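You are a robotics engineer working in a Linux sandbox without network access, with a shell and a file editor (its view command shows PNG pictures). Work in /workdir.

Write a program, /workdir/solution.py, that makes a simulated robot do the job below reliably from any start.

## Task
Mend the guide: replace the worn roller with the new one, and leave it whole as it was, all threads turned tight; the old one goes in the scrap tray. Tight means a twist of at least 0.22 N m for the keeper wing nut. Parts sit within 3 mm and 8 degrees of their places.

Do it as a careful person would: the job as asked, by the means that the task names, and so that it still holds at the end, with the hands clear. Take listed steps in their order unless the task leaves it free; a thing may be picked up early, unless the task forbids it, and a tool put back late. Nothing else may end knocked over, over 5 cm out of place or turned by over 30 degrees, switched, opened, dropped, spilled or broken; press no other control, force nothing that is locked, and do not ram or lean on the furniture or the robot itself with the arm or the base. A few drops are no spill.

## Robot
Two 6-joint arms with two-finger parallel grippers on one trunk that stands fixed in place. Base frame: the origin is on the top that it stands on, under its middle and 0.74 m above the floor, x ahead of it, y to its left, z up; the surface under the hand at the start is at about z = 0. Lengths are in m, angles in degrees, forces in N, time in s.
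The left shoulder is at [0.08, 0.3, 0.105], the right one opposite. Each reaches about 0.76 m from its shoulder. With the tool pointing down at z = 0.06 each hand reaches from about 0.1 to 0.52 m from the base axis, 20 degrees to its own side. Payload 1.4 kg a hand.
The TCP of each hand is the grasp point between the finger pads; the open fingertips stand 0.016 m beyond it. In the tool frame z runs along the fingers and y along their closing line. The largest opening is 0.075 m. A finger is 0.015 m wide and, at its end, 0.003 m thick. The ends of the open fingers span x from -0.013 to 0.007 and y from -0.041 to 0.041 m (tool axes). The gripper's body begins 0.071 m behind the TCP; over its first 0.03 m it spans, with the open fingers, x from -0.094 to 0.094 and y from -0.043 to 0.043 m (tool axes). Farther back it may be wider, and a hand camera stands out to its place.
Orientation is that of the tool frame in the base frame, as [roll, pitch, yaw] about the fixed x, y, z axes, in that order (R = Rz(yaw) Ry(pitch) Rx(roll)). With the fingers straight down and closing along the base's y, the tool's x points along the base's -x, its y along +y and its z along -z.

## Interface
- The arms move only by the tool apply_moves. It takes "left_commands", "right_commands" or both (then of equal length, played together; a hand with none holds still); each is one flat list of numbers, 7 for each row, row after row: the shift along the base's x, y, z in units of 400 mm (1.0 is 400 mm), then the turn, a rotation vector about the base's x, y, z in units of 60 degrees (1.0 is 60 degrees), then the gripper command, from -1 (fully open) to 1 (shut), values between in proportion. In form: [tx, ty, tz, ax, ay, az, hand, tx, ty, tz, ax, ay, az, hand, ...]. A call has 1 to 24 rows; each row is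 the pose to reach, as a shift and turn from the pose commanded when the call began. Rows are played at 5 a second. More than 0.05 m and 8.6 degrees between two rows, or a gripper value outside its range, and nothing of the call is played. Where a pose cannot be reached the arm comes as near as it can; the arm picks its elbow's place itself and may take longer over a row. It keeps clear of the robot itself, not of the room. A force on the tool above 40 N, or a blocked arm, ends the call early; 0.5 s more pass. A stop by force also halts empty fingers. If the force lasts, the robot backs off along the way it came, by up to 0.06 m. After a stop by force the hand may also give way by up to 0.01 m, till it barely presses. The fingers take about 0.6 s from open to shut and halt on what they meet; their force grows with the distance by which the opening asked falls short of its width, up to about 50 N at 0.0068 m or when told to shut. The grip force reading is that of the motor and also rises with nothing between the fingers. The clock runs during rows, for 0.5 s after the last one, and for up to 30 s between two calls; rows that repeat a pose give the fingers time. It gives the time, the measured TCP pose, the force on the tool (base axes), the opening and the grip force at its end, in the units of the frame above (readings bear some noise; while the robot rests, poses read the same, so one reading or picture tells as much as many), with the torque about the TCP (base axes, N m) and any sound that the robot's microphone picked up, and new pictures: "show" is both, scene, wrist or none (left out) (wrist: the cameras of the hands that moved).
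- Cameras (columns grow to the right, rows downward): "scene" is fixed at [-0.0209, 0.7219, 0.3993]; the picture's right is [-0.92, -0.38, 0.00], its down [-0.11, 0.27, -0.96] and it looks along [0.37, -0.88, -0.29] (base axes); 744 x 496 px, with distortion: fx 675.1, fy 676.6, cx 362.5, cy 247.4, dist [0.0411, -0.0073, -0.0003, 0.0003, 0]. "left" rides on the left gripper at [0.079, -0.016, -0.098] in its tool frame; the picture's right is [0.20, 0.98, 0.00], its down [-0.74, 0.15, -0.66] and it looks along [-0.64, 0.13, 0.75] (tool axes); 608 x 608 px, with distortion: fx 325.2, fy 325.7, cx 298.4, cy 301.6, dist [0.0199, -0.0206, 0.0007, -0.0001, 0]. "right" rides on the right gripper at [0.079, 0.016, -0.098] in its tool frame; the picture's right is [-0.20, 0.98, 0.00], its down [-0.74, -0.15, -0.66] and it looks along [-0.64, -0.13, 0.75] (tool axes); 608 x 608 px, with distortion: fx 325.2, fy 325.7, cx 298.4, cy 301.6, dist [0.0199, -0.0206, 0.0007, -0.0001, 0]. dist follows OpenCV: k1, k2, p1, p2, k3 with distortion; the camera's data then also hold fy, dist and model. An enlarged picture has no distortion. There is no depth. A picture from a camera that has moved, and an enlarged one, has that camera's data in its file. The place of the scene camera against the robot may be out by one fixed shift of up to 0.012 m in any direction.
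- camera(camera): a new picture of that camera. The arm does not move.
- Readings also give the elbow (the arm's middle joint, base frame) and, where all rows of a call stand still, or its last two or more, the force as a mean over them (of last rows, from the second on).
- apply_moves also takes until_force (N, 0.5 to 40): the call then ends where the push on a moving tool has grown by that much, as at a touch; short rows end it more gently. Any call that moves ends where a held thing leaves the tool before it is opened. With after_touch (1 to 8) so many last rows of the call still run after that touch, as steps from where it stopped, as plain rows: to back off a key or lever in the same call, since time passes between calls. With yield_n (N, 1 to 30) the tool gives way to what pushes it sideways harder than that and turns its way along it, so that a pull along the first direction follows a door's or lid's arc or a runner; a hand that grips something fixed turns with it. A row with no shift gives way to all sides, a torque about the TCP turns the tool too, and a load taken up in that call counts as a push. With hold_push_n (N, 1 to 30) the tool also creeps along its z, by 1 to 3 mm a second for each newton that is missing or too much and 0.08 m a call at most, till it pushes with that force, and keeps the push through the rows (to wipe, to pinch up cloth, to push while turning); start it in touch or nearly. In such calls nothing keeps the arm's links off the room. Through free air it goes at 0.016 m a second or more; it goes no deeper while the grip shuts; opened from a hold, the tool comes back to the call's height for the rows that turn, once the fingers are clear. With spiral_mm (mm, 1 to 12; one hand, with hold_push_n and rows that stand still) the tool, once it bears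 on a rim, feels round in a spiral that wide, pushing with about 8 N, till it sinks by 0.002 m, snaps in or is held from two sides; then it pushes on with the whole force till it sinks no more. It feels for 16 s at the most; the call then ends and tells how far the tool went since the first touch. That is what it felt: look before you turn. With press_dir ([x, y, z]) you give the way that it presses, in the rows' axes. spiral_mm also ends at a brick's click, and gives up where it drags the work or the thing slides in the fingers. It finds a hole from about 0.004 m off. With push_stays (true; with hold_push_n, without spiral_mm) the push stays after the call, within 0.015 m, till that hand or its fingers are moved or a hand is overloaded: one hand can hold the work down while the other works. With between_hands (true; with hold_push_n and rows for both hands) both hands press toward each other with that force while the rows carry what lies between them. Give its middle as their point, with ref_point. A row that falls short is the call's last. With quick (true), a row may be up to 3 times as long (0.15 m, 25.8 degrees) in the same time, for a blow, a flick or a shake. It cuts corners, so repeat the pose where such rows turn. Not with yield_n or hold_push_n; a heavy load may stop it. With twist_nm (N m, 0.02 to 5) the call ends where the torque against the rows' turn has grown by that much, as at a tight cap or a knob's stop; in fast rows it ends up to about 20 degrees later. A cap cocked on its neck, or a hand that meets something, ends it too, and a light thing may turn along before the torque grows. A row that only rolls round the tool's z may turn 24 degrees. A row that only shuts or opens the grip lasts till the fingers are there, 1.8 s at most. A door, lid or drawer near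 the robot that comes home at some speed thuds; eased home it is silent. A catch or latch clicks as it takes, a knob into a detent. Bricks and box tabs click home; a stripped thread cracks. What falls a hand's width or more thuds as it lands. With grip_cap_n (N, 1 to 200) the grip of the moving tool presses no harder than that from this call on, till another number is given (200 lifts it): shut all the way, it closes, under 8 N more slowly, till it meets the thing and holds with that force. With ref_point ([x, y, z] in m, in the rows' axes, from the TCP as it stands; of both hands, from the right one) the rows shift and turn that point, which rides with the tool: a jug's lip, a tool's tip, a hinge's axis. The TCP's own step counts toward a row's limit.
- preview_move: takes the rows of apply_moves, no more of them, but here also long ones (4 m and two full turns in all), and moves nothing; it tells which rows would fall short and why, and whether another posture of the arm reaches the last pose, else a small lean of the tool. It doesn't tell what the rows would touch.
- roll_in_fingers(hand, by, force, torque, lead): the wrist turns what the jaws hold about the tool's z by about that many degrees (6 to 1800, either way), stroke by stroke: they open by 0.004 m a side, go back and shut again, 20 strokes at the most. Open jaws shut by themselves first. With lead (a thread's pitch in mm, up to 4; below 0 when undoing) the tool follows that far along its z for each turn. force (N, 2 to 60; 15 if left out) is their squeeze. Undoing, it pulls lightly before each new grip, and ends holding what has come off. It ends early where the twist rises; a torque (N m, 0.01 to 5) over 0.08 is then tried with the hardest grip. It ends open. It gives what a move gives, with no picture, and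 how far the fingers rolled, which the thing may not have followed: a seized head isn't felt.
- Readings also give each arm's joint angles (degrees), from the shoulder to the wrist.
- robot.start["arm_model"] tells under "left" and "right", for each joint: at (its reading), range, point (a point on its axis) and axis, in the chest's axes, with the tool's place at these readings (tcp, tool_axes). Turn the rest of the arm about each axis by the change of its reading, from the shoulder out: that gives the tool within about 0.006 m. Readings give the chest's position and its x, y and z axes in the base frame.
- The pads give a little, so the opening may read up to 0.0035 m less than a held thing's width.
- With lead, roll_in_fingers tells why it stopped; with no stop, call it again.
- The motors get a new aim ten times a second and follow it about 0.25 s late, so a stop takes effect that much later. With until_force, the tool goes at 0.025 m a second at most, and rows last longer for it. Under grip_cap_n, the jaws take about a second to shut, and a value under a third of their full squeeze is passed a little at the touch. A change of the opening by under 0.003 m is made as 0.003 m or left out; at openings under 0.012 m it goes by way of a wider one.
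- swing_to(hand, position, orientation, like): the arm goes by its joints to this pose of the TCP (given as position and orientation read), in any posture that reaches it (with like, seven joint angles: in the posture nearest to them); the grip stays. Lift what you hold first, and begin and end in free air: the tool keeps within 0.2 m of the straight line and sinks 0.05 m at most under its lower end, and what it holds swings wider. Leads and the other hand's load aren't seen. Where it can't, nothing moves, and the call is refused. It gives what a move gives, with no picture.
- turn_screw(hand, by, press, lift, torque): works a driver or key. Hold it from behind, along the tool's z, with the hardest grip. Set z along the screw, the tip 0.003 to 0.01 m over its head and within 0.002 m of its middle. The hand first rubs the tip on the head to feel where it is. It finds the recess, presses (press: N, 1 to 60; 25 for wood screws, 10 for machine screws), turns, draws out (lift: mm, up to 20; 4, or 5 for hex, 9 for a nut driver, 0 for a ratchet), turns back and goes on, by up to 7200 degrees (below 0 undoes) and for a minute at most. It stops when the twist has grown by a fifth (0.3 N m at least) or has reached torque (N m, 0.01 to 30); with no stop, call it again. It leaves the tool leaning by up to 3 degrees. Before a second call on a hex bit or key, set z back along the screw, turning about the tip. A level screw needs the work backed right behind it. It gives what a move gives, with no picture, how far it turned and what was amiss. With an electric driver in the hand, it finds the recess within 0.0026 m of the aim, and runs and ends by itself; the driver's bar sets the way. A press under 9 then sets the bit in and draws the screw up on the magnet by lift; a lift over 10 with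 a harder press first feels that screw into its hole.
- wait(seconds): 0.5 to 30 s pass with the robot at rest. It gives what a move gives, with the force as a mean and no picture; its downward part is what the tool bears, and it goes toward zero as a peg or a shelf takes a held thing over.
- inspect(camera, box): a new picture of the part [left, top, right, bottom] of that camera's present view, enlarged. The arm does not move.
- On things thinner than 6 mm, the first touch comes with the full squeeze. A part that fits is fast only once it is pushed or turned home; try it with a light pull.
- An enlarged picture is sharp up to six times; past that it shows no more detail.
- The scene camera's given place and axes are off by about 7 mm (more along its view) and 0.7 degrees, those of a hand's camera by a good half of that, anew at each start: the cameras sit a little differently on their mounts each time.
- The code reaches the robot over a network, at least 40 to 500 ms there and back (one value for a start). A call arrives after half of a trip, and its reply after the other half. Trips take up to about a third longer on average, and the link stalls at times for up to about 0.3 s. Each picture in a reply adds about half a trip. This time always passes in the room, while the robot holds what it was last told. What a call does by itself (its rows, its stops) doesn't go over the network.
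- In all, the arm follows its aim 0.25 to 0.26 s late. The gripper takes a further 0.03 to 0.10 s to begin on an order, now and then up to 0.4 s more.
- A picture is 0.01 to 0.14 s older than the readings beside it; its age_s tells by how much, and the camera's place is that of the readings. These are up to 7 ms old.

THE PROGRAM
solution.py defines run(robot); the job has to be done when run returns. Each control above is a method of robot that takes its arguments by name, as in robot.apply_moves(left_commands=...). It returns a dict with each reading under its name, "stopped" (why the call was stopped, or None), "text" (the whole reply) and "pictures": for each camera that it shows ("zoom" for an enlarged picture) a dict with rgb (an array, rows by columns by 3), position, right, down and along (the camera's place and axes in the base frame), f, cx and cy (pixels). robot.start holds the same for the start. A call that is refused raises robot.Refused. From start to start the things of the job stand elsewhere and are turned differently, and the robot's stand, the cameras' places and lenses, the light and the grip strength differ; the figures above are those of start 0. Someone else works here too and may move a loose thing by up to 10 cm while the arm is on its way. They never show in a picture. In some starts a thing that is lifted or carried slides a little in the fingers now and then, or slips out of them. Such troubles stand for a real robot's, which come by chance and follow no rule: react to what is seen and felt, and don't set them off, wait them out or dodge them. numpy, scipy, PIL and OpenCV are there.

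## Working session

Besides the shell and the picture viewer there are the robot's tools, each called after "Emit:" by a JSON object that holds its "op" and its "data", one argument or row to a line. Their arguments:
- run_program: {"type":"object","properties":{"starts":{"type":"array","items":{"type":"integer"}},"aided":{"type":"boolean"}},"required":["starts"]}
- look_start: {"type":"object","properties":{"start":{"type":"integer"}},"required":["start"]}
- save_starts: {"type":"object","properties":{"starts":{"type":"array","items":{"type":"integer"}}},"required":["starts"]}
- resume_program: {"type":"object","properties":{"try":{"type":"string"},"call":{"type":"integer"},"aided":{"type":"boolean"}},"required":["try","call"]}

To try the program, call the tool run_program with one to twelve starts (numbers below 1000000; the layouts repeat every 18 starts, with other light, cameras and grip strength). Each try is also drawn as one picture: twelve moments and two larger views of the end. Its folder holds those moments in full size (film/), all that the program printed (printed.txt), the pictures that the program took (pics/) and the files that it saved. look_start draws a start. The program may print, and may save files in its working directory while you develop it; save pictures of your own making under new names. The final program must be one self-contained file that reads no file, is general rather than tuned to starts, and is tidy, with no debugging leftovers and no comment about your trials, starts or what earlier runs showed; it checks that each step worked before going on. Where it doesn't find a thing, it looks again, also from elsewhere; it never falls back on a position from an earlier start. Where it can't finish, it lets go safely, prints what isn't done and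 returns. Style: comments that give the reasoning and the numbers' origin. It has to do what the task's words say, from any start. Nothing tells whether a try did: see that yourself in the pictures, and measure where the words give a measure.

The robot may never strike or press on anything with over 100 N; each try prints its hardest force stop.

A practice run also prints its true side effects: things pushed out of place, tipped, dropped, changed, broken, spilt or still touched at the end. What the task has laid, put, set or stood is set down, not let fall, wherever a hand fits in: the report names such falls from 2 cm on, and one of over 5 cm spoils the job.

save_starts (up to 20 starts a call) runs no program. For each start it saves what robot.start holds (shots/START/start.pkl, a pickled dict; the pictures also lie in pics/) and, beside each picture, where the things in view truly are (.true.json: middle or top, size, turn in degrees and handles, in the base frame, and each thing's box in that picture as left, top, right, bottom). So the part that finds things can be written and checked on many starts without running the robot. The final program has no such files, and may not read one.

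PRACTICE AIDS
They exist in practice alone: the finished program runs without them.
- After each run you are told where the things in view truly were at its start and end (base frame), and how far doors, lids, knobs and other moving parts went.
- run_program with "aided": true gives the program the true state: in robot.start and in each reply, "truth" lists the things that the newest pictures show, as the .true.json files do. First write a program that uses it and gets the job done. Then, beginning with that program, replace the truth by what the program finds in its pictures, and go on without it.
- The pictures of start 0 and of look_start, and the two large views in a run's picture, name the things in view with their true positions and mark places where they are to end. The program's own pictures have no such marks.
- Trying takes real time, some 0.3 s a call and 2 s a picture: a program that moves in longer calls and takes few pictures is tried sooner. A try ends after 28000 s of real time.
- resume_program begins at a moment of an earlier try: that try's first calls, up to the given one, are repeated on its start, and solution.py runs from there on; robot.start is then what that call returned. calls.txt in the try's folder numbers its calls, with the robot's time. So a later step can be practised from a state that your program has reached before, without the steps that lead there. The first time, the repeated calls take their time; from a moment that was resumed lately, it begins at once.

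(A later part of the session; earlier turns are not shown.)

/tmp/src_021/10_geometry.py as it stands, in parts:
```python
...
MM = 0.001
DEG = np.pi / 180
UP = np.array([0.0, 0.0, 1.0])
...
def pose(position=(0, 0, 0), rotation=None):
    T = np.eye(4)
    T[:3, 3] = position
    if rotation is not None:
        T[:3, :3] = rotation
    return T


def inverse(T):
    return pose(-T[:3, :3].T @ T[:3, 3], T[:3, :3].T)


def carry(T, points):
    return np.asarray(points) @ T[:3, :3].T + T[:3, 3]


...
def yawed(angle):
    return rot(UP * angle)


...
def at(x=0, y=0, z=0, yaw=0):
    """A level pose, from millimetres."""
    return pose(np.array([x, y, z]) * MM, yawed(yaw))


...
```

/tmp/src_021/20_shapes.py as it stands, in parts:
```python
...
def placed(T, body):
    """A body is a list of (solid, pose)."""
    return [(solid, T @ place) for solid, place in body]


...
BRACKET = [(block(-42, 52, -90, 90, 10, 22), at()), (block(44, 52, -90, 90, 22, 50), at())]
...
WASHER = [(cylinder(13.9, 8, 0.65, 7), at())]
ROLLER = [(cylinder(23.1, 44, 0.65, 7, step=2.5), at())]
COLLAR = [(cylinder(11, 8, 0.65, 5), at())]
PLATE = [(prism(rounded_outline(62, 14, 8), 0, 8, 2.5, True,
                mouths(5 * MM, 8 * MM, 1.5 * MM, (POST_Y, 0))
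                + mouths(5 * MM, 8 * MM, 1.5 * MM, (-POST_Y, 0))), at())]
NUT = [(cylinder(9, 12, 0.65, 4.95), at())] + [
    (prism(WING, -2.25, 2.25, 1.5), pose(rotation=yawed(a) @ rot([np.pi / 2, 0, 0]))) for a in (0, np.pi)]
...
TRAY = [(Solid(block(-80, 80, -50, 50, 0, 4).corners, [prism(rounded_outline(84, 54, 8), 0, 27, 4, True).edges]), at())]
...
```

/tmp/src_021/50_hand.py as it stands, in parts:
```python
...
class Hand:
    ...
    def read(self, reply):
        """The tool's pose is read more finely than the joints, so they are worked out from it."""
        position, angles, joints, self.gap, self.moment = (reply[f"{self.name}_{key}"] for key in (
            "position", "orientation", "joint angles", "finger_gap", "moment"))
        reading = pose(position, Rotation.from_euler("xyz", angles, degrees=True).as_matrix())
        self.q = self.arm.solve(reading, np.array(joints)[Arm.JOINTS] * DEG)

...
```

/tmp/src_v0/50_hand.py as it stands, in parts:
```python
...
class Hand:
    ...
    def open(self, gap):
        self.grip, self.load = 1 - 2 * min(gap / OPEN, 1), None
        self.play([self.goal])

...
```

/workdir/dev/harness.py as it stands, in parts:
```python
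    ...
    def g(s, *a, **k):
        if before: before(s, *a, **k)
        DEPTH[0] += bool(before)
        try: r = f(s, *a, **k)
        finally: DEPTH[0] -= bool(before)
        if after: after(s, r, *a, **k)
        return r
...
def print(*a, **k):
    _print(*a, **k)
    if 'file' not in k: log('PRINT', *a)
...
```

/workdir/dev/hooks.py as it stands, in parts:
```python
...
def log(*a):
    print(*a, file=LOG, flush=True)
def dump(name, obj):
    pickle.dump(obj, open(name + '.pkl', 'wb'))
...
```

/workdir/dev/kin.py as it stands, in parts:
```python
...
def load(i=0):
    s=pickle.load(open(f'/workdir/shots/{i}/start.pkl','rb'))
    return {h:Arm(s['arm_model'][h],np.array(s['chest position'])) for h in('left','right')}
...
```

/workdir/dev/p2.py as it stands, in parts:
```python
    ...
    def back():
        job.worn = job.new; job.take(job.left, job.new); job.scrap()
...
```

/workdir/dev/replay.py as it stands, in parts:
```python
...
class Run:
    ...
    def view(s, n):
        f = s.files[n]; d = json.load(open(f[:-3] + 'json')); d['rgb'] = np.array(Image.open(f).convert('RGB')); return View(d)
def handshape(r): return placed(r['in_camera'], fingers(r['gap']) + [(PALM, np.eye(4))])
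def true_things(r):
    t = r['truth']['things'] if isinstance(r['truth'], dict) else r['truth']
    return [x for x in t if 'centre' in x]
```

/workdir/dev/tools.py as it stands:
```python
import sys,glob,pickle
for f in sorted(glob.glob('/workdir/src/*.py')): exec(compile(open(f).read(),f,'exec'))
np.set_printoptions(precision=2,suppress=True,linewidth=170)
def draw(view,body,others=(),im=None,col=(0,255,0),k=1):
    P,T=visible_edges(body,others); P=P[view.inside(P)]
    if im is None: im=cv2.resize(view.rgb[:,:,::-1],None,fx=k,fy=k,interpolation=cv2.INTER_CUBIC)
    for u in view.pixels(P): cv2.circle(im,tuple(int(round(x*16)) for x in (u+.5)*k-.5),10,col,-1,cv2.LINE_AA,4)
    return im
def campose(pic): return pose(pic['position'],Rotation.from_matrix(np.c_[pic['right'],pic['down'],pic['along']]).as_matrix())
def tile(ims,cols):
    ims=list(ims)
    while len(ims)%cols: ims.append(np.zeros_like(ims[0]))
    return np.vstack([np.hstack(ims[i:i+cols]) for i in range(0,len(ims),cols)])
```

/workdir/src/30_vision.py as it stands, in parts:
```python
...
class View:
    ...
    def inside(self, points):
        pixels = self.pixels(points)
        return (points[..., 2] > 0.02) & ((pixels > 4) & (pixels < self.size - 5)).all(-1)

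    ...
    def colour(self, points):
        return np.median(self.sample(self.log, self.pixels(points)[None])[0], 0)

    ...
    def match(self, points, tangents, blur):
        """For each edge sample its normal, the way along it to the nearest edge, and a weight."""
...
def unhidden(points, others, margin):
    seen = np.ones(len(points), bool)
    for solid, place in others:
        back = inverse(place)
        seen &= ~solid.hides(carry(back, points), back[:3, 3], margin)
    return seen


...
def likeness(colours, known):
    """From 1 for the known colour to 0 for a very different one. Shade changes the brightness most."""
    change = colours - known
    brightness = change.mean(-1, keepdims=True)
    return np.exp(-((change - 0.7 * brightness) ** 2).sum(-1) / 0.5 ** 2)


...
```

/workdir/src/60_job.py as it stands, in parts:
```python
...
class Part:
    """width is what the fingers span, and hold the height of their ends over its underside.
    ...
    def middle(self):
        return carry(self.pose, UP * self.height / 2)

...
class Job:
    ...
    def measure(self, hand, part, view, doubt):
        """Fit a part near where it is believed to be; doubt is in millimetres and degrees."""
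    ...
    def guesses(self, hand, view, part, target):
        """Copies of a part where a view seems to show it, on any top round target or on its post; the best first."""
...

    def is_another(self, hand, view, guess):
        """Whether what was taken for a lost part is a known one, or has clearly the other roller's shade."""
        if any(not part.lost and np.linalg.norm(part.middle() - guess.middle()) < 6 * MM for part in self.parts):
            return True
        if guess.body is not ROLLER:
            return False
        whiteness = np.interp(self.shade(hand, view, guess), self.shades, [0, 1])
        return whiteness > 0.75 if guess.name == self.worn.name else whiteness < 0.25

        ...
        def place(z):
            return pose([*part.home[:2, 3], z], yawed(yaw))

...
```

```bash
cd /workdir && cat dev/e4.py && cat dev/replay.py && cat dev/e1.py && cat dev/harness.py && diff -r /tmp/src_021 src
```

```text
# offline: pretend each loose part in a wide view is lost; rank of the true place among guesses.  e4.py TAG [nocolour]
exec(open('/workdir/dev/replay.py').read())
import multiprocessing as mp, time
cv2.setNumThreads(1)
E1=pickle.load(open('/tmp/e1.pkl','rb'))
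KIND={id(NUT):'nut',id(COLLAR):'collar',id(PLATE):'plate',id(WASHER):'washer',id(ROLLER):'roller',id(TRAY):'tray'}
class Stub(Hand):
    def __init__(s,r): s.cam=r['camera']@np.eye(4); s.in_camera=r['in_camera']; s.gap=r['gap']; s.load=None
    def camera(s): return s.cam
START=pickle.load(open('/workdir/shots/0/start.pkl','rb'))
class Rob: start=START
def one(name):
    R=Run(name); out=[]; job=Job(Rob); job.new.home=job.worn.home; job.worn.name='worn roller'; job.shades=np.array([-99,99.])
    job.is_another=lambda h,v,g: any(not p.lost and np.linalg.norm(p.middle()-g.middle())<6*MM for p in job.parts)
    ref={}
    for e in E1:
        if e['run']==name and e['zoom'] and e['err']<.008 and e['score']>.55 and e['doubt'][0]>.001: ref.setdefault(e['name'],e['col'])
    rng=np.random.default_rng(1); cases=[]
    L=open(R.dir+'/log.txt').read().split('\n'); wide=set()
    for i,l in enumerate(L):
        if l.strip().startswith(('SPOT','CONFIRM')):
            for m in L[i+1:i+8]:
                if 'fit guide' in m: wide.add(int(m.split()[2][1:])); break
    for k,r in enumerate(R.rec[:-1]):
        if r['name']!='guide' or r['n'] not in wide or r['n'] not in R.files or not r['truth']: continue
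        r=dict(r,camera=inverse(r['place'])@r['camera'] if r['score']>.45 else r['camera'])
        t=true_things(r); b=[x for x in t if x['name']=='guide bracket']
        for i,p in enumerate(job.parts):
            pose_,mounted,lost=r['parts'][i]
            if lost or mounted or pose_ is None: continue
            P=carry(inverse(r['camera'])@pose_,p.points); px=P[:,:2]/P[:,2:]*325+300
            if P[:,2].min()<.05 or px.min()<10 or px.max()>598 or np.linalg.norm(P.mean(0))>.36 or unhidden(P,handshape(r),0).mean()<.9: continue
            cases.append((r,i))
    by={}
    for j in rng.permutation(len(cases)): by.setdefault(KIND[id(job.parts[cases[j][1]].body)],[]).append(cases[j])
    for kind,cs in by.items():
        if kind not in sys.argv[1].split(','): continue
        for r,i in cs[:2]:
            for p,(a,b,c) in zip(job.parts,r['parts']): p.pose,p.mounted,p.lost=a,b,c
            part=job.parts[i]; true=part.middle(); part.lost=True
            part.colour=None if 'nocolour' in sys.argv or kind=='tray' or i==11 else ref.get(kind)
            v=R.view(r['n']); t0=time.process_time()
            g=job.guesses(Stub(r),v,part,true[:2]+rng.uniform(-.08,.08,2))
            d=[np.linalg.norm(x.middle()-true) for x in g]; hit=[j for j,x in enumerate(d) if x<.015]
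            out.append((kind,name,r['n'],i,hit[0] if hit else -1,len(g),time.process_time()-t0))
    return out
if __name__=='__main__':
    names=[os.path.basename(d) for d in sorted(glob.glob('/workdir/runs/021_start*')+glob.glob('/workdir/runs/015_start*'))]
    with mp.Pool(2) as p: res=sum(p.map(one,names,1),[])
    import collections
    for kind in sorted({r[0] for r in res}):
        L=[r for r in res if r[0]==kind]
        print(kind,len(L),'ranks',sorted(collections.Counter(r[4] for r in L).items()),'guesses %.1f time %.1f'%(np.mean([r[5] for r in L]),np.mean([r[6] for r in L])),[r[1:4] for r in L if r[4]<0 or r[4]>3][:6])
exec(open('/workdir/dev/tools.py').read())
import json, os
from PIL import Image
class Run:
    def __init__(s, name):
        s.dir = '/workdir/runs/' + name
        calls = [l.split() for l in open(s.dir + '/calls.txt')]
        ns = [int(c[0]) for c in calls if c[-1] in ('camera', 'inspect')]
        files = [f for f in sorted(glob.glob(s.dir + '/pics/*.png'), key=lambda f: int(os.path.basename(f).split('_')[0])) if not os.path.basename(f).startswith('000')]
        s.files = dict(zip(ns, files)); s.rec = pickle.load(open(s.dir + '/record.pkl', 'rb'))
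    def view(s, n):
        f = s.files[n]; d = json.load(open(f[:-3] + 'json')); d['rgb'] = np.array(Image.open(f).convert('RGB')); return View(d)
def handshape(r): return placed(r['in_camera'], fingers(r['gap']) + [(PALM, np.eye(4))])
def true_things(r):
    t = r['truth']['things'] if isinstance(r['truth'], dict) else r['truth']
    return [x for x in t if 'centre' in x]
# offline: per-fit measures with truth labels -> /tmp/e1.pkl
exec(open('/workdir/dev/replay.py').read())
import multiprocessing as mp
cv2.setNumThreads(1)
BODY={'nut':NUT,'collar':COLLAR,'plate':PLATE,'washer':WASHER,'roller':ROLLER,'tray':TRAY}
BODIES=[NUT,NUT,COLLAR,COLLAR,PLATE,WASHER,WASHER,WASHER,WASHER,ROLLER,ROLLER,ROLLER,TRAY]
PARTS={k:Part(k,b) for k,b in BODY.items()}
HT={'nut':11,'roller':22,'tray':14}
def others_of(r,body):
    c=[(i,p) for i,p in enumerate(r['parts']) if BODIES[i] is body]
    lost=[i for i,p in c if p[2] and not (i==11 and False)]
    near=min(c,key=lambda ip: 1e9 if ip[1][0] is None else np.linalg.norm(ip[1][0][:3,3]-r['guess'][:3,3]))
    me=near[0] if near[1][0] is not None and np.linalg.norm(near[1][0][:3,3]-r['guess'][:3,3])<.003 else -1
    return BRACKET+[x for i,p in enumerate(r['parts']) if not p[2] and i!=me for x in placed(p[0],BODIES[i])]
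def one(name):
    R=Run(name); out=[]; O=None; vs={}
    for k,r in enumerate(R.rec):
        if not r['truth']: continue
        t=true_things(r); b=[x for x in t if x['name']=='guide bracket']
        if b: O=inverse(pose([*b[0]['centre'][:2],0],yawed((b[0]['yaw']+90)*DEG))@at(-5))
        if r['name']=='nut' and r['doubt'][0]<.001 and k%7: continue
        if r['name']=='guide' or O is None or r['n'] not in R.files: continue
        if r['score']*min(1,r['seen']/.6)<.4: keep=False
        body=BODY[r['name']]; mid=carry(r['place'],UP*HT.get(r['name'],4)*MM)
        c=[x for x in t if r['name'] in x['name']]
        err,terr=1,0
        if c:
            x=min(c,key=lambda x:np.linalg.norm(carry(O,x['centre'])-mid)); err=np.linalg.norm(carry(O,x['centre'])-mid)
            a,b_=tilt(r['place'])/DEG,x['tilt']
            terr=abs(a-b_) if body is NUT else abs(min(a,180-a)-min(b_,180-b_))
        if r['n'] not in vs: vs={r['n']:R.view(r['n'])}
        v=vs[r['n']]; back=inverse(r['camera'])
        P,T=visible_edges(placed(back@r['place'],body),handshape(r)+placed(back,others_of(r,body)))
        i=v.inside(P); P,T=P[i],T[i]
        if len(P)<10: continue
        n,off,w=v.match(P,T,1)
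        A=n.T@(n*w[:,None]); B=n.T@n
        worst=np.linalg.eigvals(np.linalg.solve(B+1e-6*np.eye(2),A)).real.min()
        ang=np.arctan2(n[:,1],n[:,0]); pt=PARTS[r['name']]; c0=UP*pt.height/2
        px=v.pixels(carry(back@r['place'],c0+.75*(pt.points-c0))); cols=v.sample(v.log,px[None])[0]
        out.append(dict(run=name,k=k,n=r['n'],name=r['name'],score=r['score'],seen=r['seen'],s2=w.mean(),worst=worst,err=err,terr=terr,zoom=v.focal[0]>340,count=len(P),ang=ang.astype('f2'),w=w.astype('f2'),px=v.pixels(P).astype('f2'),doubt=r['doubt'],tilt=tilt(r['place'])/DEG,pos=r['place'][:3,3],hand=r['hand'],A=A,B=B,col=np.median(cols,0),cols=cols[::3].astype('f2')))
    return out
if __name__=='__main__':
    names=[os.path.basename(d) for d in sorted(glob.glob('/workdir/runs/01[5678]_start*')+glob.glob('/workdir/runs/021_start*')) if os.path.exists(d+'/record.pkl')]
    with mp.Pool(os.cpu_count()) as p: res=sum(p.map(one,names,1),[])
    pickle.dump(res,open('/tmp/e1.pkl','wb')); print(len(res))

import os, sys, traceback
STARTNO = int(os.getcwd().split('start')[-1].split('_')[0]) if 'start' in os.getcwd() else -1
DEPTH = [0]
NAMES = {id(NUT): 'keeper wing nut', id(COLLAR): 'spacer collar', id(PLATE): 'keeper plate', id(WASHER): 'bronze washer', id(ROLLER): 'roller', id(TRAY): 'scrap tray'}
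def L(*a): log('  ' * DEPTH[0] + ' '.join(map(str, a)))
def mm(v): return '[%s]' % ' '.join('%.1f' % x for x in np.asarray(v) / MM)
def truth_of(body, place):
    R = SPY[0]
    if not R.truth or id(body) not in NAMES or JOB[0].new.home is None: return ''
    t = R.truth['things'] if isinstance(R.truth, dict) else R.truth
    b = [x for x in t if x['name'] == 'guide bracket']
    if b: W = pose([*b[0]['centre'][:2], 0], yawed((b[0]['yaw'] + 90) * DEG)) @ at(-5); ORIGIN[0] = inverse(W)
    c = [x for x in t if NAMES[id(body)] in x['name'] and 'centre' in x]
    if not c or ORIGIN[0] is None: return 'truth -'
    h = {id(NUT): 11, id(ROLLER): 22, id(TRAY): 14}.get(id(body), 4) * MM
    mid = carry(place, UP * h)
    x = min(c, key=lambda x: np.linalg.norm(carry(ORIGIN[0], x['centre']) - mid))
    return 'true mid %s yaw %.0f tilt %.0f err %s' % (mm(carry(ORIGIN[0], x['centre'])), x['yaw'], x['tilt'], mm(mid - carry(ORIGIN[0], x['centre'])))
SPY, JOB, ORIGIN = [None], [None], [None]
def wrapped(cls, name, before=None, after=None):
    f = getattr(cls, name)
    def g(s, *a, **k):
        if before: before(s, *a, **k)
        DEPTH[0] += bool(before)
        try: r = f(s, *a, **k)
        finally: DEPTH[0] -= bool(before)
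        if after: after(s, r, *a, **k)
        return r
    setattr(cls, name, g)
def brief(x):
    return x.name if hasattr(x, 'name') else ps(x) if getattr(x, 'shape', 0) == (4, 4) else mm(x) if isinstance(x, np.ndarray) else '%.3g' % x if isinstance(x, float) else str(x)[:20]
for n_ in 'survey search take pick empty_hand_ lift set_down let_go thread_on pass_ledge approach comes_off recover wake withdraw spot turn_up tighten confirm give_up roll_call tour unscrew fasten'.split():
    if hasattr(Job, n_):
        wrapped(Job, n_, lambda s, *a, n_=n_, **k: L(n_.upper(), '#%d t%.0f' % (SPY[0].n, SPY[0].moved['clock']), *map(brief, a)),
                (lambda s, r, *a, n_=n_, **k: L('->', bool(r))) if n_ in ('pass_ledge', 'comes_off', 'spot', 'confirm', 'tighten') else None)
def fit_done(s, fit, views, body, place, doubt, others=(), pivot=None):
    name = NAMES.get(id(body), 'guide').split()[-1]; p = pose(pivot) if pivot is not None else place
    L('fit', name, '#%d %.2f v%.1f' % (SPY[0].n, fit.score, fit.seen), 'moved', tw(twist(p, fit.place @ inverse(place) @ p)), *([ps(fit.place), truth_of(body, fit.place)] if name != 'guide' else []))
    FITS[0] += 1
    overlay('o%03d_%s_%d' % (SPY[0].n, name, FITS[0]), views[-1], [placed(fit.pose, body)], fit.others)
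    RECORD.append(dict(n=SPY[0].n, name=name, camera=s.camera(), in_camera=s.in_camera, gap=s.gap, guess=place, place=fit.place, score=fit.score, doubt=doubt, hand=s.name,
                       parts=[(p.pose, p.mounted, p.lost) for p in JOB[0].parts], truth=SPY[0].truth, seen=fit.seen))
FITS, RECORD = [0], []
wrapped(Hand, 'fit', None, fit_done)
def moved(tag):
    def after(s, r, T, *a, **k):
        T = T[-1] if isinstance(T, list) else T
        d = twist(T, s.tool()); d[:3] = s.miss(T)
        L(tag, 'tip', mm(carry(s.tool(), TIP)), 'miss', tw(d), SPY[0].feel(s.name), *(['sag', np.round(s.sag / DEG, 1)] if tag == 'settle' else []))
    return after
_shake = Hand.shake
def shake(s, poses, *a, **k):
    r = _shake(s, poses, *a, **k); caller = sys._getframe(1).f_code.co_name
    moved(caller)(s, r, poses); return r
Hand.shake = shake
_play = Hand.play
def play(s, path=(), gap=None, **o):
    r = _play(s, path, gap, **o); caller = sys._getframe(1).f_code.co_name
    if caller != 'shake':
        d = twist(s.tool(s.goal), s.tool()); L(caller, 'rows', len(path), 'yaw %.1f' % (facing(s.tool(), 0) / DEG), 'lag', tw(d), SPY[0].feel(s.name), o or '')
    return r
Hand.play = play
wrapped(Hand, 'find_fingers', None, lambda s, r, v: L('fingers', r, tw(twist(np.eye(4), s.mount @ s.in_camera))))
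HAND_KEYS = 'q grip sag awake gap goal aim in_camera'.split()
def checkpoint(job, k):
    st = dict(k=k, n=SPY[0].n, start={a: b for a, b in FIRST[0].items()}, shades=job.shades, active=job.active.name, origin=ORIGIN[0],
              parts=[{a: b for a, b in p.__dict__.items() if a not in ('body', 'points', 'width', 'hold', 'weight', 'height', 'radius')} for p in job.parts])
    for h in (job.left, job.right):
        st[h.name] = dict({a: getattr(h, a) for a in HAND_KEYS}, load=job.parts.index(h.load) if h.load else None, cal={a: b for a, b in h.calibration.__dict__.items() if a != 'arm'})
    dump('ck%02d' % k, st); dump('record', RECORD)
FIRST = [None]
def begin(robot):
    R = SPY[0] = Spy(robot); k = 0
    if robot.start['clock'] > 0:
        here = robot.start
        import glob
        st = [pickle.load(open(f, 'rb')) for f in open('/workdir/dev/resume.txt').read().split()]
        st = min(st, key=lambda st: abs(Arm(st['start'], 'left').forward(st['left']['q'])[0][:3, 3] - here['left_position']).max() if 'left_position' in here else 0)
        R.start = FIRST[0] = st['start']; R.n = st['n']; k = st['k']; ORIGIN[0] = st['origin']
        job = JOB[0] = Job(R); job.active = getattr(job, st['active']); job.shades = st['shades']
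        for p, d in zip(job.parts, st['parts']): p.__dict__.update(d)
        for h in (job.left, job.right):
            d = st[h.name]; h.__dict__.update({a: d[a] for a in HAND_KEYS}); h.calibration.__dict__.update(d['cal']); h.load = None if d['load'] is None else job.parts[d['load']]
    else:
        FIRST[0] = robot.start; job = JOB[0] = Job(R)
    return job, k
_print = print
def print(*a, **k):
    _print(*a, **k)
    if 'file' not in k: log('PRINT', *a)
def play_steps(job, steps, k=0):
    for k, (name, step) in list(enumerate(steps))[k:]:
        DEPTH[0] = 0; log('=== %d %s #%d t%.0f real %.0f' % (k, name, SPY[0].n, SPY[0].moved['clock'], time.time() - T0))
        if not job.attempt(step):
            print('Not done', k, name)
            if hasattr(job, 'give_up'): job.give_up()
            return False
        if 'clock' not in SPY[0].last: job.active.play([job.active.goal])
        checkpoint(job, k + 1)
    log('=== end #%d t%.0f real %.0f' % (SPY[0].n, SPY[0].moved['clock'], time.time() - T0)); return True
T0 = time.time()
def run(robot):
    job, k = begin(robot)
    try: play_steps(job, plan(job) if 'plan' in globals() else job.steps(), k)
    except Exception: log(traceback.format_exc()); raise
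    finally: dump('record', RECORD)
diff -r /tmp/src_021/30_vision.py src/30_vision.py
37a38,40
>     def colour(self, points):
>         return np.median(self.sample(self.log, self.pixels(points)[None])[0], 0)
> 
190c193,200
< def scan(view, camera, body, places, count):
---
> def likeness(colours, known):
>     """From 1 for the known colour to 0 for a very different one. Shade changes the brightness most."""
>     change = colours - known
>     brightness = change.mean(-1, keepdims=True)
>     return np.exp(-((change - 0.7 * brightness) ** 2).sum(-1) / 0.5 ** 2)
> 
> 
> def scan(view, camera, body, places, count, blur=3, colour=None):
194c204
<     out once for each group.
---
>     out once for each group. If the body's colour is known, that has to show between them.
199a210
>     alike = np.ones(view.log.shape[:2]) if colour is None else likeness(view.log, colour)
202,203c213,214
<         members = np.flatnonzero(groups == group)
<         middle = places[members[len(members) // 2]]
---
>         members = places[groups == group]
>         middle = members[len(members) // 2]
207c218,220
<         merit[members] = view.agreement(points, tangents, places[members], 3)
---
>         inner = (0.7 * points[:24] + 0.3 * points.mean(0)) @ members[:, :3, :3].transpose(0, 2, 1)
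>         x, y = np.clip(view.pixels(inner + members[:, None, :3, 3]), 0, view.size - 1).astype(int).T
>         merit[groups == group] = view.agreement(points, tangents, members, blur) * (0.2 + alike[y, x].mean(0))
diff -r /tmp/src_021/60_job.py src/60_job.py
31c31,32
<         self.in_hand, self.spanned, self.missed_at, self.tight = None, 0, [], False
---
>         self.in_hand, self.spanned, self.tight = None, 0, False
>         self.colour, self.missed_at = None, []
50a52,58
>     def colour_in(self, view, fit):
>         return view.colour(carry(fit.pose, 0.75 * self.points + 0.25 * UP * self.height / 2))
> 
>     def merit(self, view, fit):
>         """That of a fit, and less if it shows a colour far from the one that the part had at first sight."""
>         return fit.merit * (1 if self.colour is None else min(1, 2 * likeness(self.colour_in(view, fit), self.colour)))
> 
250,252c258,263
<         if fit.merit > FOUND:
<             part.pose = fit.place
<         return fit.merit > FOUND
---
>         if part.merit(view, fit) < FOUND:
>             return False
>         part.pose = fit.place
>         if part.colour is None:
>             part.colour = part.colour_in(view, fit)
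>         return True
295,296c306,315
<         view, obstacles = self.overlook(hand, target), self.obstacles(part)
<         step = max(part.radius / 5, 4 * MM)
---
>         view = self.overlook(hand, target)
>         for guess in self.guesses(hand, view, part, target)[:4]:
>             if self.check(hand, guess):
>                 return guess
>         return None
> 
>     def guesses(self, hand, view, part, target):
>         """Copies of a part where a view seems to show it, on any top round target or on its post; the best first."""
>         obstacles, back = self.obstacles(part), inverse(hand.camera())
>         step = np.clip(part.radius / 8, 4 * MM, 15 * MM)
299d317
<         back = inverse(hand.camera())
302,303c320
<         found = [T for poses in rests
<                  for T in scan(view, hand.camera(), part.body, (spots @ poses).reshape(-1, 4, 4), 4)]
---
>         kinds = [((spots @ poses).reshape(-1, 4, 4), 4) for poses in rests]
306,308c323,324
<             on_post = [raised(part.home, z - part.home[2, 3]) @ T for T in [at(), *rests[0]]
<                        for z in np.arange(support, STUD_TOP + 2 * MM, 2 * MM)]
<             found += scan(view, hand.camera(), part.body, on_post, 1)
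---
>             kinds.append(([raised(part.home, z - part.home[2, 3]) @ T for T in [at(), *rests[0]]
>                            for z in np.arange(support, STUD_TOP + 2 * MM, 2 * MM)], 1))
310,324c326,338
<         fits = [hand.fit([view], part.body, T, doubt, obstacles) for T in found]
< 
<         def merit(fit):
<             """What another look has belied counts less."""
<             misses = sum(np.linalg.norm(fit.place[:3, 3] - point) < 15 * MM for point in part.missed_at)
<             return fit.merit - 0.06 * misses
< 
<         for fit in sorted(fits, key=merit, reverse=True)[:4]:
<             guess = copy(part)
<             guess.pose = fit.place
<             guess.flip(UP)
<             if merit(fit) > FOUND and room(carry(guess.pose, part.points), obstacles) > -4 * MM \
<                     and not self.is_another(hand, view, guess) and self.check(hand, guess):
<                 return guess
<         return None
---
>         found = []
>         for places, count in kinds:
>             for T in scan(view, hand.camera(), part.body, places, count, 0.7 * step / MM, part.colour):
>                 fit, guess = hand.fit([view], part.body, T, doubt, obstacles), copy(part)
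>                 guess.pose = fit.place
>                 guess.flip(UP)
>                 # What another look has belied counts less.
>                 misses = sum(np.linalg.norm(guess.position - point) < 15 * MM for point in part.missed_at)
>                 merit = part.merit(view, fit) - 0.06 * misses
>                 if merit > FOUND and room(carry(guess.pose, part.points), obstacles) > -4 * MM \
>                         and not self.is_another(hand, view, guess):
>                     found.append((merit, guess))
>         return [guess for _, guess in sorted(found, key=lambda pair: -pair[0])]
```

```bash
cd /workdir && cat > dev/e5.py <<'EOF'
# offline: colour factor of every accepted measure() fit, against the part's first colour
exec(open('/workdir/dev/replay.py').read())
import multiprocessing as mp
cv2.setNumThreads(1)
BODY={'nut':NUT,'collar':COLLAR,'plate':PLATE,'washer':WASHER,'roller':ROLLER,'tray':TRAY}
BODIES=[NUT,NUT,COLLAR,COLLAR,PLATE,WASHER,WASHER,WASHER,WASHER,ROLLER,ROLLER,ROLLER,TRAY]
PARTS={k:Part(k,b) for k,b in BODY.items()}
HT={'nut':11,'roller':22,'tray':14}
def one(name):
    R=Run(name); out=[]; O=None; vs={}; ref={}
    for k,r in enumerate(R.rec):
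        if r['name']=='guide' or r['n'] not in R.files or not r['truth']: continue
        d=np.array(r['doubt']); 
        if not any(abs(d[0]-x*MM)<1e-6 for x in (1.5,2.5,4,5)): continue
        if r['score']*min(1,r['seen']/.6)<.53: continue
        body=BODY[r['name']]
        me=[i for i,p in enumerate(r['parts']) if BODIES[i] is body and p[0] is not None and np.abs(p[0]-r['guess']).max()<1e-6]
        if not me: continue
        me=me[0]
        if r['n'] not in vs: vs={r['n']:R.view(r['n'])}
        v=vs[r['n']]; back=inverse(r['camera']); pt=PARTS[r['name']]
        others=handshape(r)+placed(back,BRACKET+[x for i,p in enumerate(r['parts']) if not p[2] and i!=me for x in placed(p[0],BODIES[i])])
        P=carry(back@r['place'],.75*pt.points+.25*UP*pt.height/2)
        vis=unhidden(P,others,0)&v.inside(P)
        a=v.colour(P); b=v.colour(P[vis]) if vis.any() else a
        if me not in ref: ref[me]=(a,b); continue
        out.append(dict(run=name,n=r['n'],name=r['name'],me=me,score=r['score'],hand=r['hand'],vis=vis.mean(),fa=2*likeness(a,ref[me][0]),fb=2*likeness(b,ref[me][1]),da=a-ref[me][0],db=b-ref[me][1],d0=d[0]))
    return out
if __name__=='__main__':
    names=[os.path.basename(d) for d in sorted(glob.glob('/workdir/runs/01[568]_start*')+glob.glob('/workdir/runs/021_start*')) if os.path.exists(d+'/record.pkl')]
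    with mp.Pool(2) as p: res=sum(p.map(one,names,1),[])
    pickle.dump(res,open('/tmp/e5.pkl','wb'))
    for kind in BODY:
        L=[r for r in res if r['name']==kind]
        for f in ('fa','fb'):
            x=np.array([r[f] for r in L]); s=np.array([r['score'] for r in L])
            print(kind,len(L),f,'pct',np.round(np.percentile(x,[0,1,5,25,50]),2),'<1:',(x<1).sum(),'rejected',(s*np.minimum(1,x)<.53).sum())
EOF
time python3 dev/e5.py
```

```text
nut 280 fa pct [1.38 1.62 1.72 1.84 1.92] <1: 0 rejected 0
nut 280 fb pct [1.38 1.62 1.72 1.84 1.92] <1: 0 rejected 0
collar 374 fa pct [1.25 1.39 1.75 1.9  1.96] <1: 0 rejected 0
collar 374 fb pct [1.17 1.31 1.68 1.85 1.95] <1: 0 rejected 0
plate 181 fa pct [1.21 1.25 1.45 1.66 1.81] <1: 0 rejected 0
plate 181 fb pct [1.19 1.22 1.45 1.64 1.8 ] <1: 0 rejected 0
washer 182 fa pct [0.93 1.33 1.58 1.76 1.83] <1: 1 rejected 0
washer 182 fb pct [0.9  1.32 1.64 1.81 1.89] <1: 1 rejected 0
roller 355 fa pct [1.13 1.28 1.58 1.83 1.93] <1: 0 rejected 0
roller 355 fb pct [1.17 1.42 1.59 1.84 1.93] <1: 0 rejected 0
tray 69 fa pct [1.5  1.51 1.72 1.88 1.96] <1: 0 rejected 0
tray 69 fb pct [1.67 1.74 1.8  1.94 1.97] <1: 0 rejected 0
real	0m20.317s
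user	0m36.633s
sys	0m1.610s
```

```bash
cd /workdir && cat dev/tools.py && cat dev/build.sh && grep -n "SPOT\|CONFIRM\|SEARCH" runs/021_start1/log.txt | head -40
```

```text
import sys,glob,pickle
for f in sorted(glob.glob('/workdir/src/*.py')): exec(compile(open(f).read(),f,'exec'))
np.set_printoptions(precision=2,suppress=True,linewidth=170)
def draw(view,body,others=(),im=None,col=(0,255,0),k=1):
    P,T=visible_edges(body,others); P=P[view.inside(P)]
    if im is None: im=cv2.resize(view.rgb[:,:,::-1],None,fx=k,fy=k,interpolation=cv2.INTER_CUBIC)
    for u in view.pixels(P): cv2.circle(im,tuple(int(round(x*16)) for x in (u+.5)*k-.5),10,col,-1,cv2.LINE_AA,4)
    return im
def campose(pic): return pose(pic['position'],Rotation.from_matrix(np.c_[pic['right'],pic['down'],pic['along']]).as_matrix())
def tile(ims,cols):
    ims=list(ims)
    while len(ims)%cols: ims.append(np.zeros_like(ims[0]))
    return np.vstack([np.hstack(ims[i:i+cols]) for i in range(0,len(ims),cols)])
#!/bin/bash
# build.sh [experiment.py]: src + hooks + experiment -> solution.py
cd /workdir
if [ -z "$1" ]; then cat src/*.py > solution.py; else cat src/*.py dev/hooks.py "$@" > solution.py; fi
python3 -m py_compile solution.py
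332:SEARCH #275 t820 scrap tray
342:  SPOT #282 t843 right scrap tray [-100.0 -200.0]
351:  CONFIRM #285 t850 right scrap tray
356:SEARCH #288 t858 new roller
357:  SPOT #288 t858 right new roller [-100.0 -200.0]
375:  CONFIRM #291 t864 right new roller
507:SEARCH #380 t1124 keeper plate
508:  SPOT #380 t1124 left keeper plate [-14.6 324.7]
526:  SPOT #384 t1128 left keeper plate [30.0 360.0]
543:  CONFIRM #387 t1139 left keeper plate
556:SEARCH #393 t1158 keeper plate
559:  SPOT #394 t1161 left keeper plate [-76.1 492.9]
579:  SPOT #400 t1166 left keeper plate [30.0 360.0]
596:  CONFIRM #403 t1180 left keeper plate
612:SEARCH #412 t1207 keeper plate
615:  SPOT #413 t1211 left keeper plate [-78.5 495.6]
632:  CONFIRM #416 t1216 left keeper plate
```

```bash
cd /workdir && cat > dev/e6.py <<'EOF'
# offline: run guesses() on the real SPOT views of earlier runs; rank of the true place. variants: new, nocolour, old
exec(open('/workdir/dev/replay.py').read())
import multiprocessing as mp, time, inspect as insp, re
cv2.setNumThreads(1)
KIND={id(NUT):'nut',id(COLLAR):'collar',id(PLATE):'plate',id(WASHER):'washer',id(ROLLER):'roller',id(TRAY):'tray'}
HT={'nut':11,'roller':22,'tray':14}
class Stub(Hand):
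    def __init__(s,r): s.cam=r['camera']@np.eye(4); s.in_camera=r['in_camera']; s.gap=r['gap']; s.load=None
    def camera(s): return s.cam
START=pickle.load(open('/workdir/shots/0/start.pkl','rb'))
class Rob: start=START
import textwrap
SRC=textwrap.dedent(insp.getsource(Job.guesses)) if False else None
txt=open('/workdir/src/60_job.py').read(); a=txt.index('    def guesses('); b=txt.index('    def is_another(')
SRC=textwrap.dedent(txt[a:b])
def variant(*subs):
    s=SRC
    for x,y in subs: assert x in s,x; s=s.replace(x,y)
    d={}; exec(s,globals(),d); return d['guesses']
VARS={'new':variant(),'old':variant(('np.clip(part.radius / 8, 4 * MM, 15 * MM)','max(part.radius / 5, 4 * MM)'),('0.7 * step / MM','3'))}
def one(name):
    R=Run(name); out=[]; job=Job(Rob); job.new.home=job.worn.home; job.worn.name='worn roller'
    job.is_another=lambda h,v,g: any(not p.lost and np.linalg.norm(p.middle()-g.middle())<6*MM for p in job.parts)
    L=open(R.dir+'/log.txt').read().split('\n')
    for i,l in enumerate(L):
        m=re.match(r'\s*SPOT #(\d+) t\d+ (\w+) (.*) \[(\S+) (\S+)\]',l)
        if not m: continue
        n0,pname,target=int(m[1]),m[3],np.array([float(m[4]),float(m[5])])*MM
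        rs=[r for r in R.rec if r['n']>n0 and r['name']!='guide' and r['doubt'][0]>.0055]
        if not rs: continue
        r=rs[0]
        if r['n'] not in R.files or r['n']>n0+8: continue
        O=None
        for q in R.rec:
            if q['n']>r['n']: break
            if q['truth']:
                b=[x for x in true_things(q) if x['name']=='guide bracket']
                if b: O=inverse(pose([*b[0]['centre'][:2],0],yawed((b[0]['yaw']+90)*DEG))@at(-5))
        for p,(a,b,c) in zip(job.parts,r['parts']): p.pose,p.mounted,p.lost=a,b,c
        c=[p for p in job.parts if p.lost and p.name==pname]
        if not c or O is None: continue
        part=c[0]; kind=KIND[id(part.body)]; me=job.parts.index(part)
        key={'new roller':'new','worn roller':'worn'}.get(pname,kind)
        T=[carry(O,x['centre']) for x in true_things(r) if key in x['name']]
        T=[t for t in T if not any(not p.lost and p.body is part.body and np.linalg.norm(p.middle()-t)<.012 for p in job.parts)]
        T=[t for t in T if abs(t[:2]-target).max()<.24]
        col=None
        for q in R.rec:
            if q['n']>=n0 or col is not None: break
            if q['name']==kind and q['n'] in R.files and q['score']>.55 and q['doubt'][0]<.0055 and q['doubt'][0]>.0012 and q['parts'][me][0] is not None and abs(q['parts'][me][0]-q['guess']).max()<1e-6:
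                col=R.view(q['n']).colour(carry(inverse(q['camera'])@q['place'],.75*part.points+.25*UP*part.height/2))
        v=R.view(r['n']); res={}
        for tag in sys.argv[1].split(','):
            part.colour=col if tag=='new' else None
            if tag=='nocolour' and col is None: res[tag]=res['new']; continue
            t0=time.process_time(); g=VARS['old' if tag=='old' else 'new'](job,Stub(r),v,part,target)
            hit=[j for j,x in enumerate(g) if any(np.linalg.norm(x.middle()-t)<.018 for t in T)]
            res[tag]=(hit[0] if hit else -1,len(g),len(g)-len(hit),round(time.process_time()-t0,1))
        out.append((key,name,r['n'],len(T),res))
    return out
if __name__=='__main__':
    names=[os.path.basename(d) for d in sorted(glob.glob('/workdir/runs/01[568]_start*')+glob.glob('/workdir/runs/021_start*')) if os.path.exists(d+'/record.pkl')]
    with mp.Pool(2) as p: res=sum(p.map(one,names,1),[])
    pickle.dump(res,open('/tmp/e6.pkl','wb'))
    import collections
    for kind in sorted({r[0] for r in res}):
        L=[r for r in res if r[0]==kind]; P=[r for r in L if r[3]]
        for tag in sys.argv[1].split(','):
            print(kind,tag,'views',len(L),'present',len(P),'ranks',sorted(collections.Counter(r[4][tag][0] for r in P).items()),'false %.2f time %.1f'%(np.mean([r[4][tag][2] for r in L]),np.mean([r[4][tag][3] for r in L])))
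EOF
time timeout 570 python3 dev/e6.py new,old
```

```text
real	9m30.011s
user	0m0.597s
sys	0m0.084s
```

```bash
cd /workdir && pkill -f dev/e6.py; cat runs/01[568]_start*/log.txt runs/021_start*/log.txt | grep -E "^\s*SPOT" | sed -E 's/.*t[0-9]+ \w+ ([a-z ]+) \[.*/\1/' | sort | uniq -c; (python3 dev/e6.py new,old > /tmp/e6.out 2>&1 &) ; sleep 1; echo started
```

```text
     16 collar
      8 keeper plate
    102 new roller
     36 scrap tray
     49 washer
     52 wing nut
      2 worn roller
started
```

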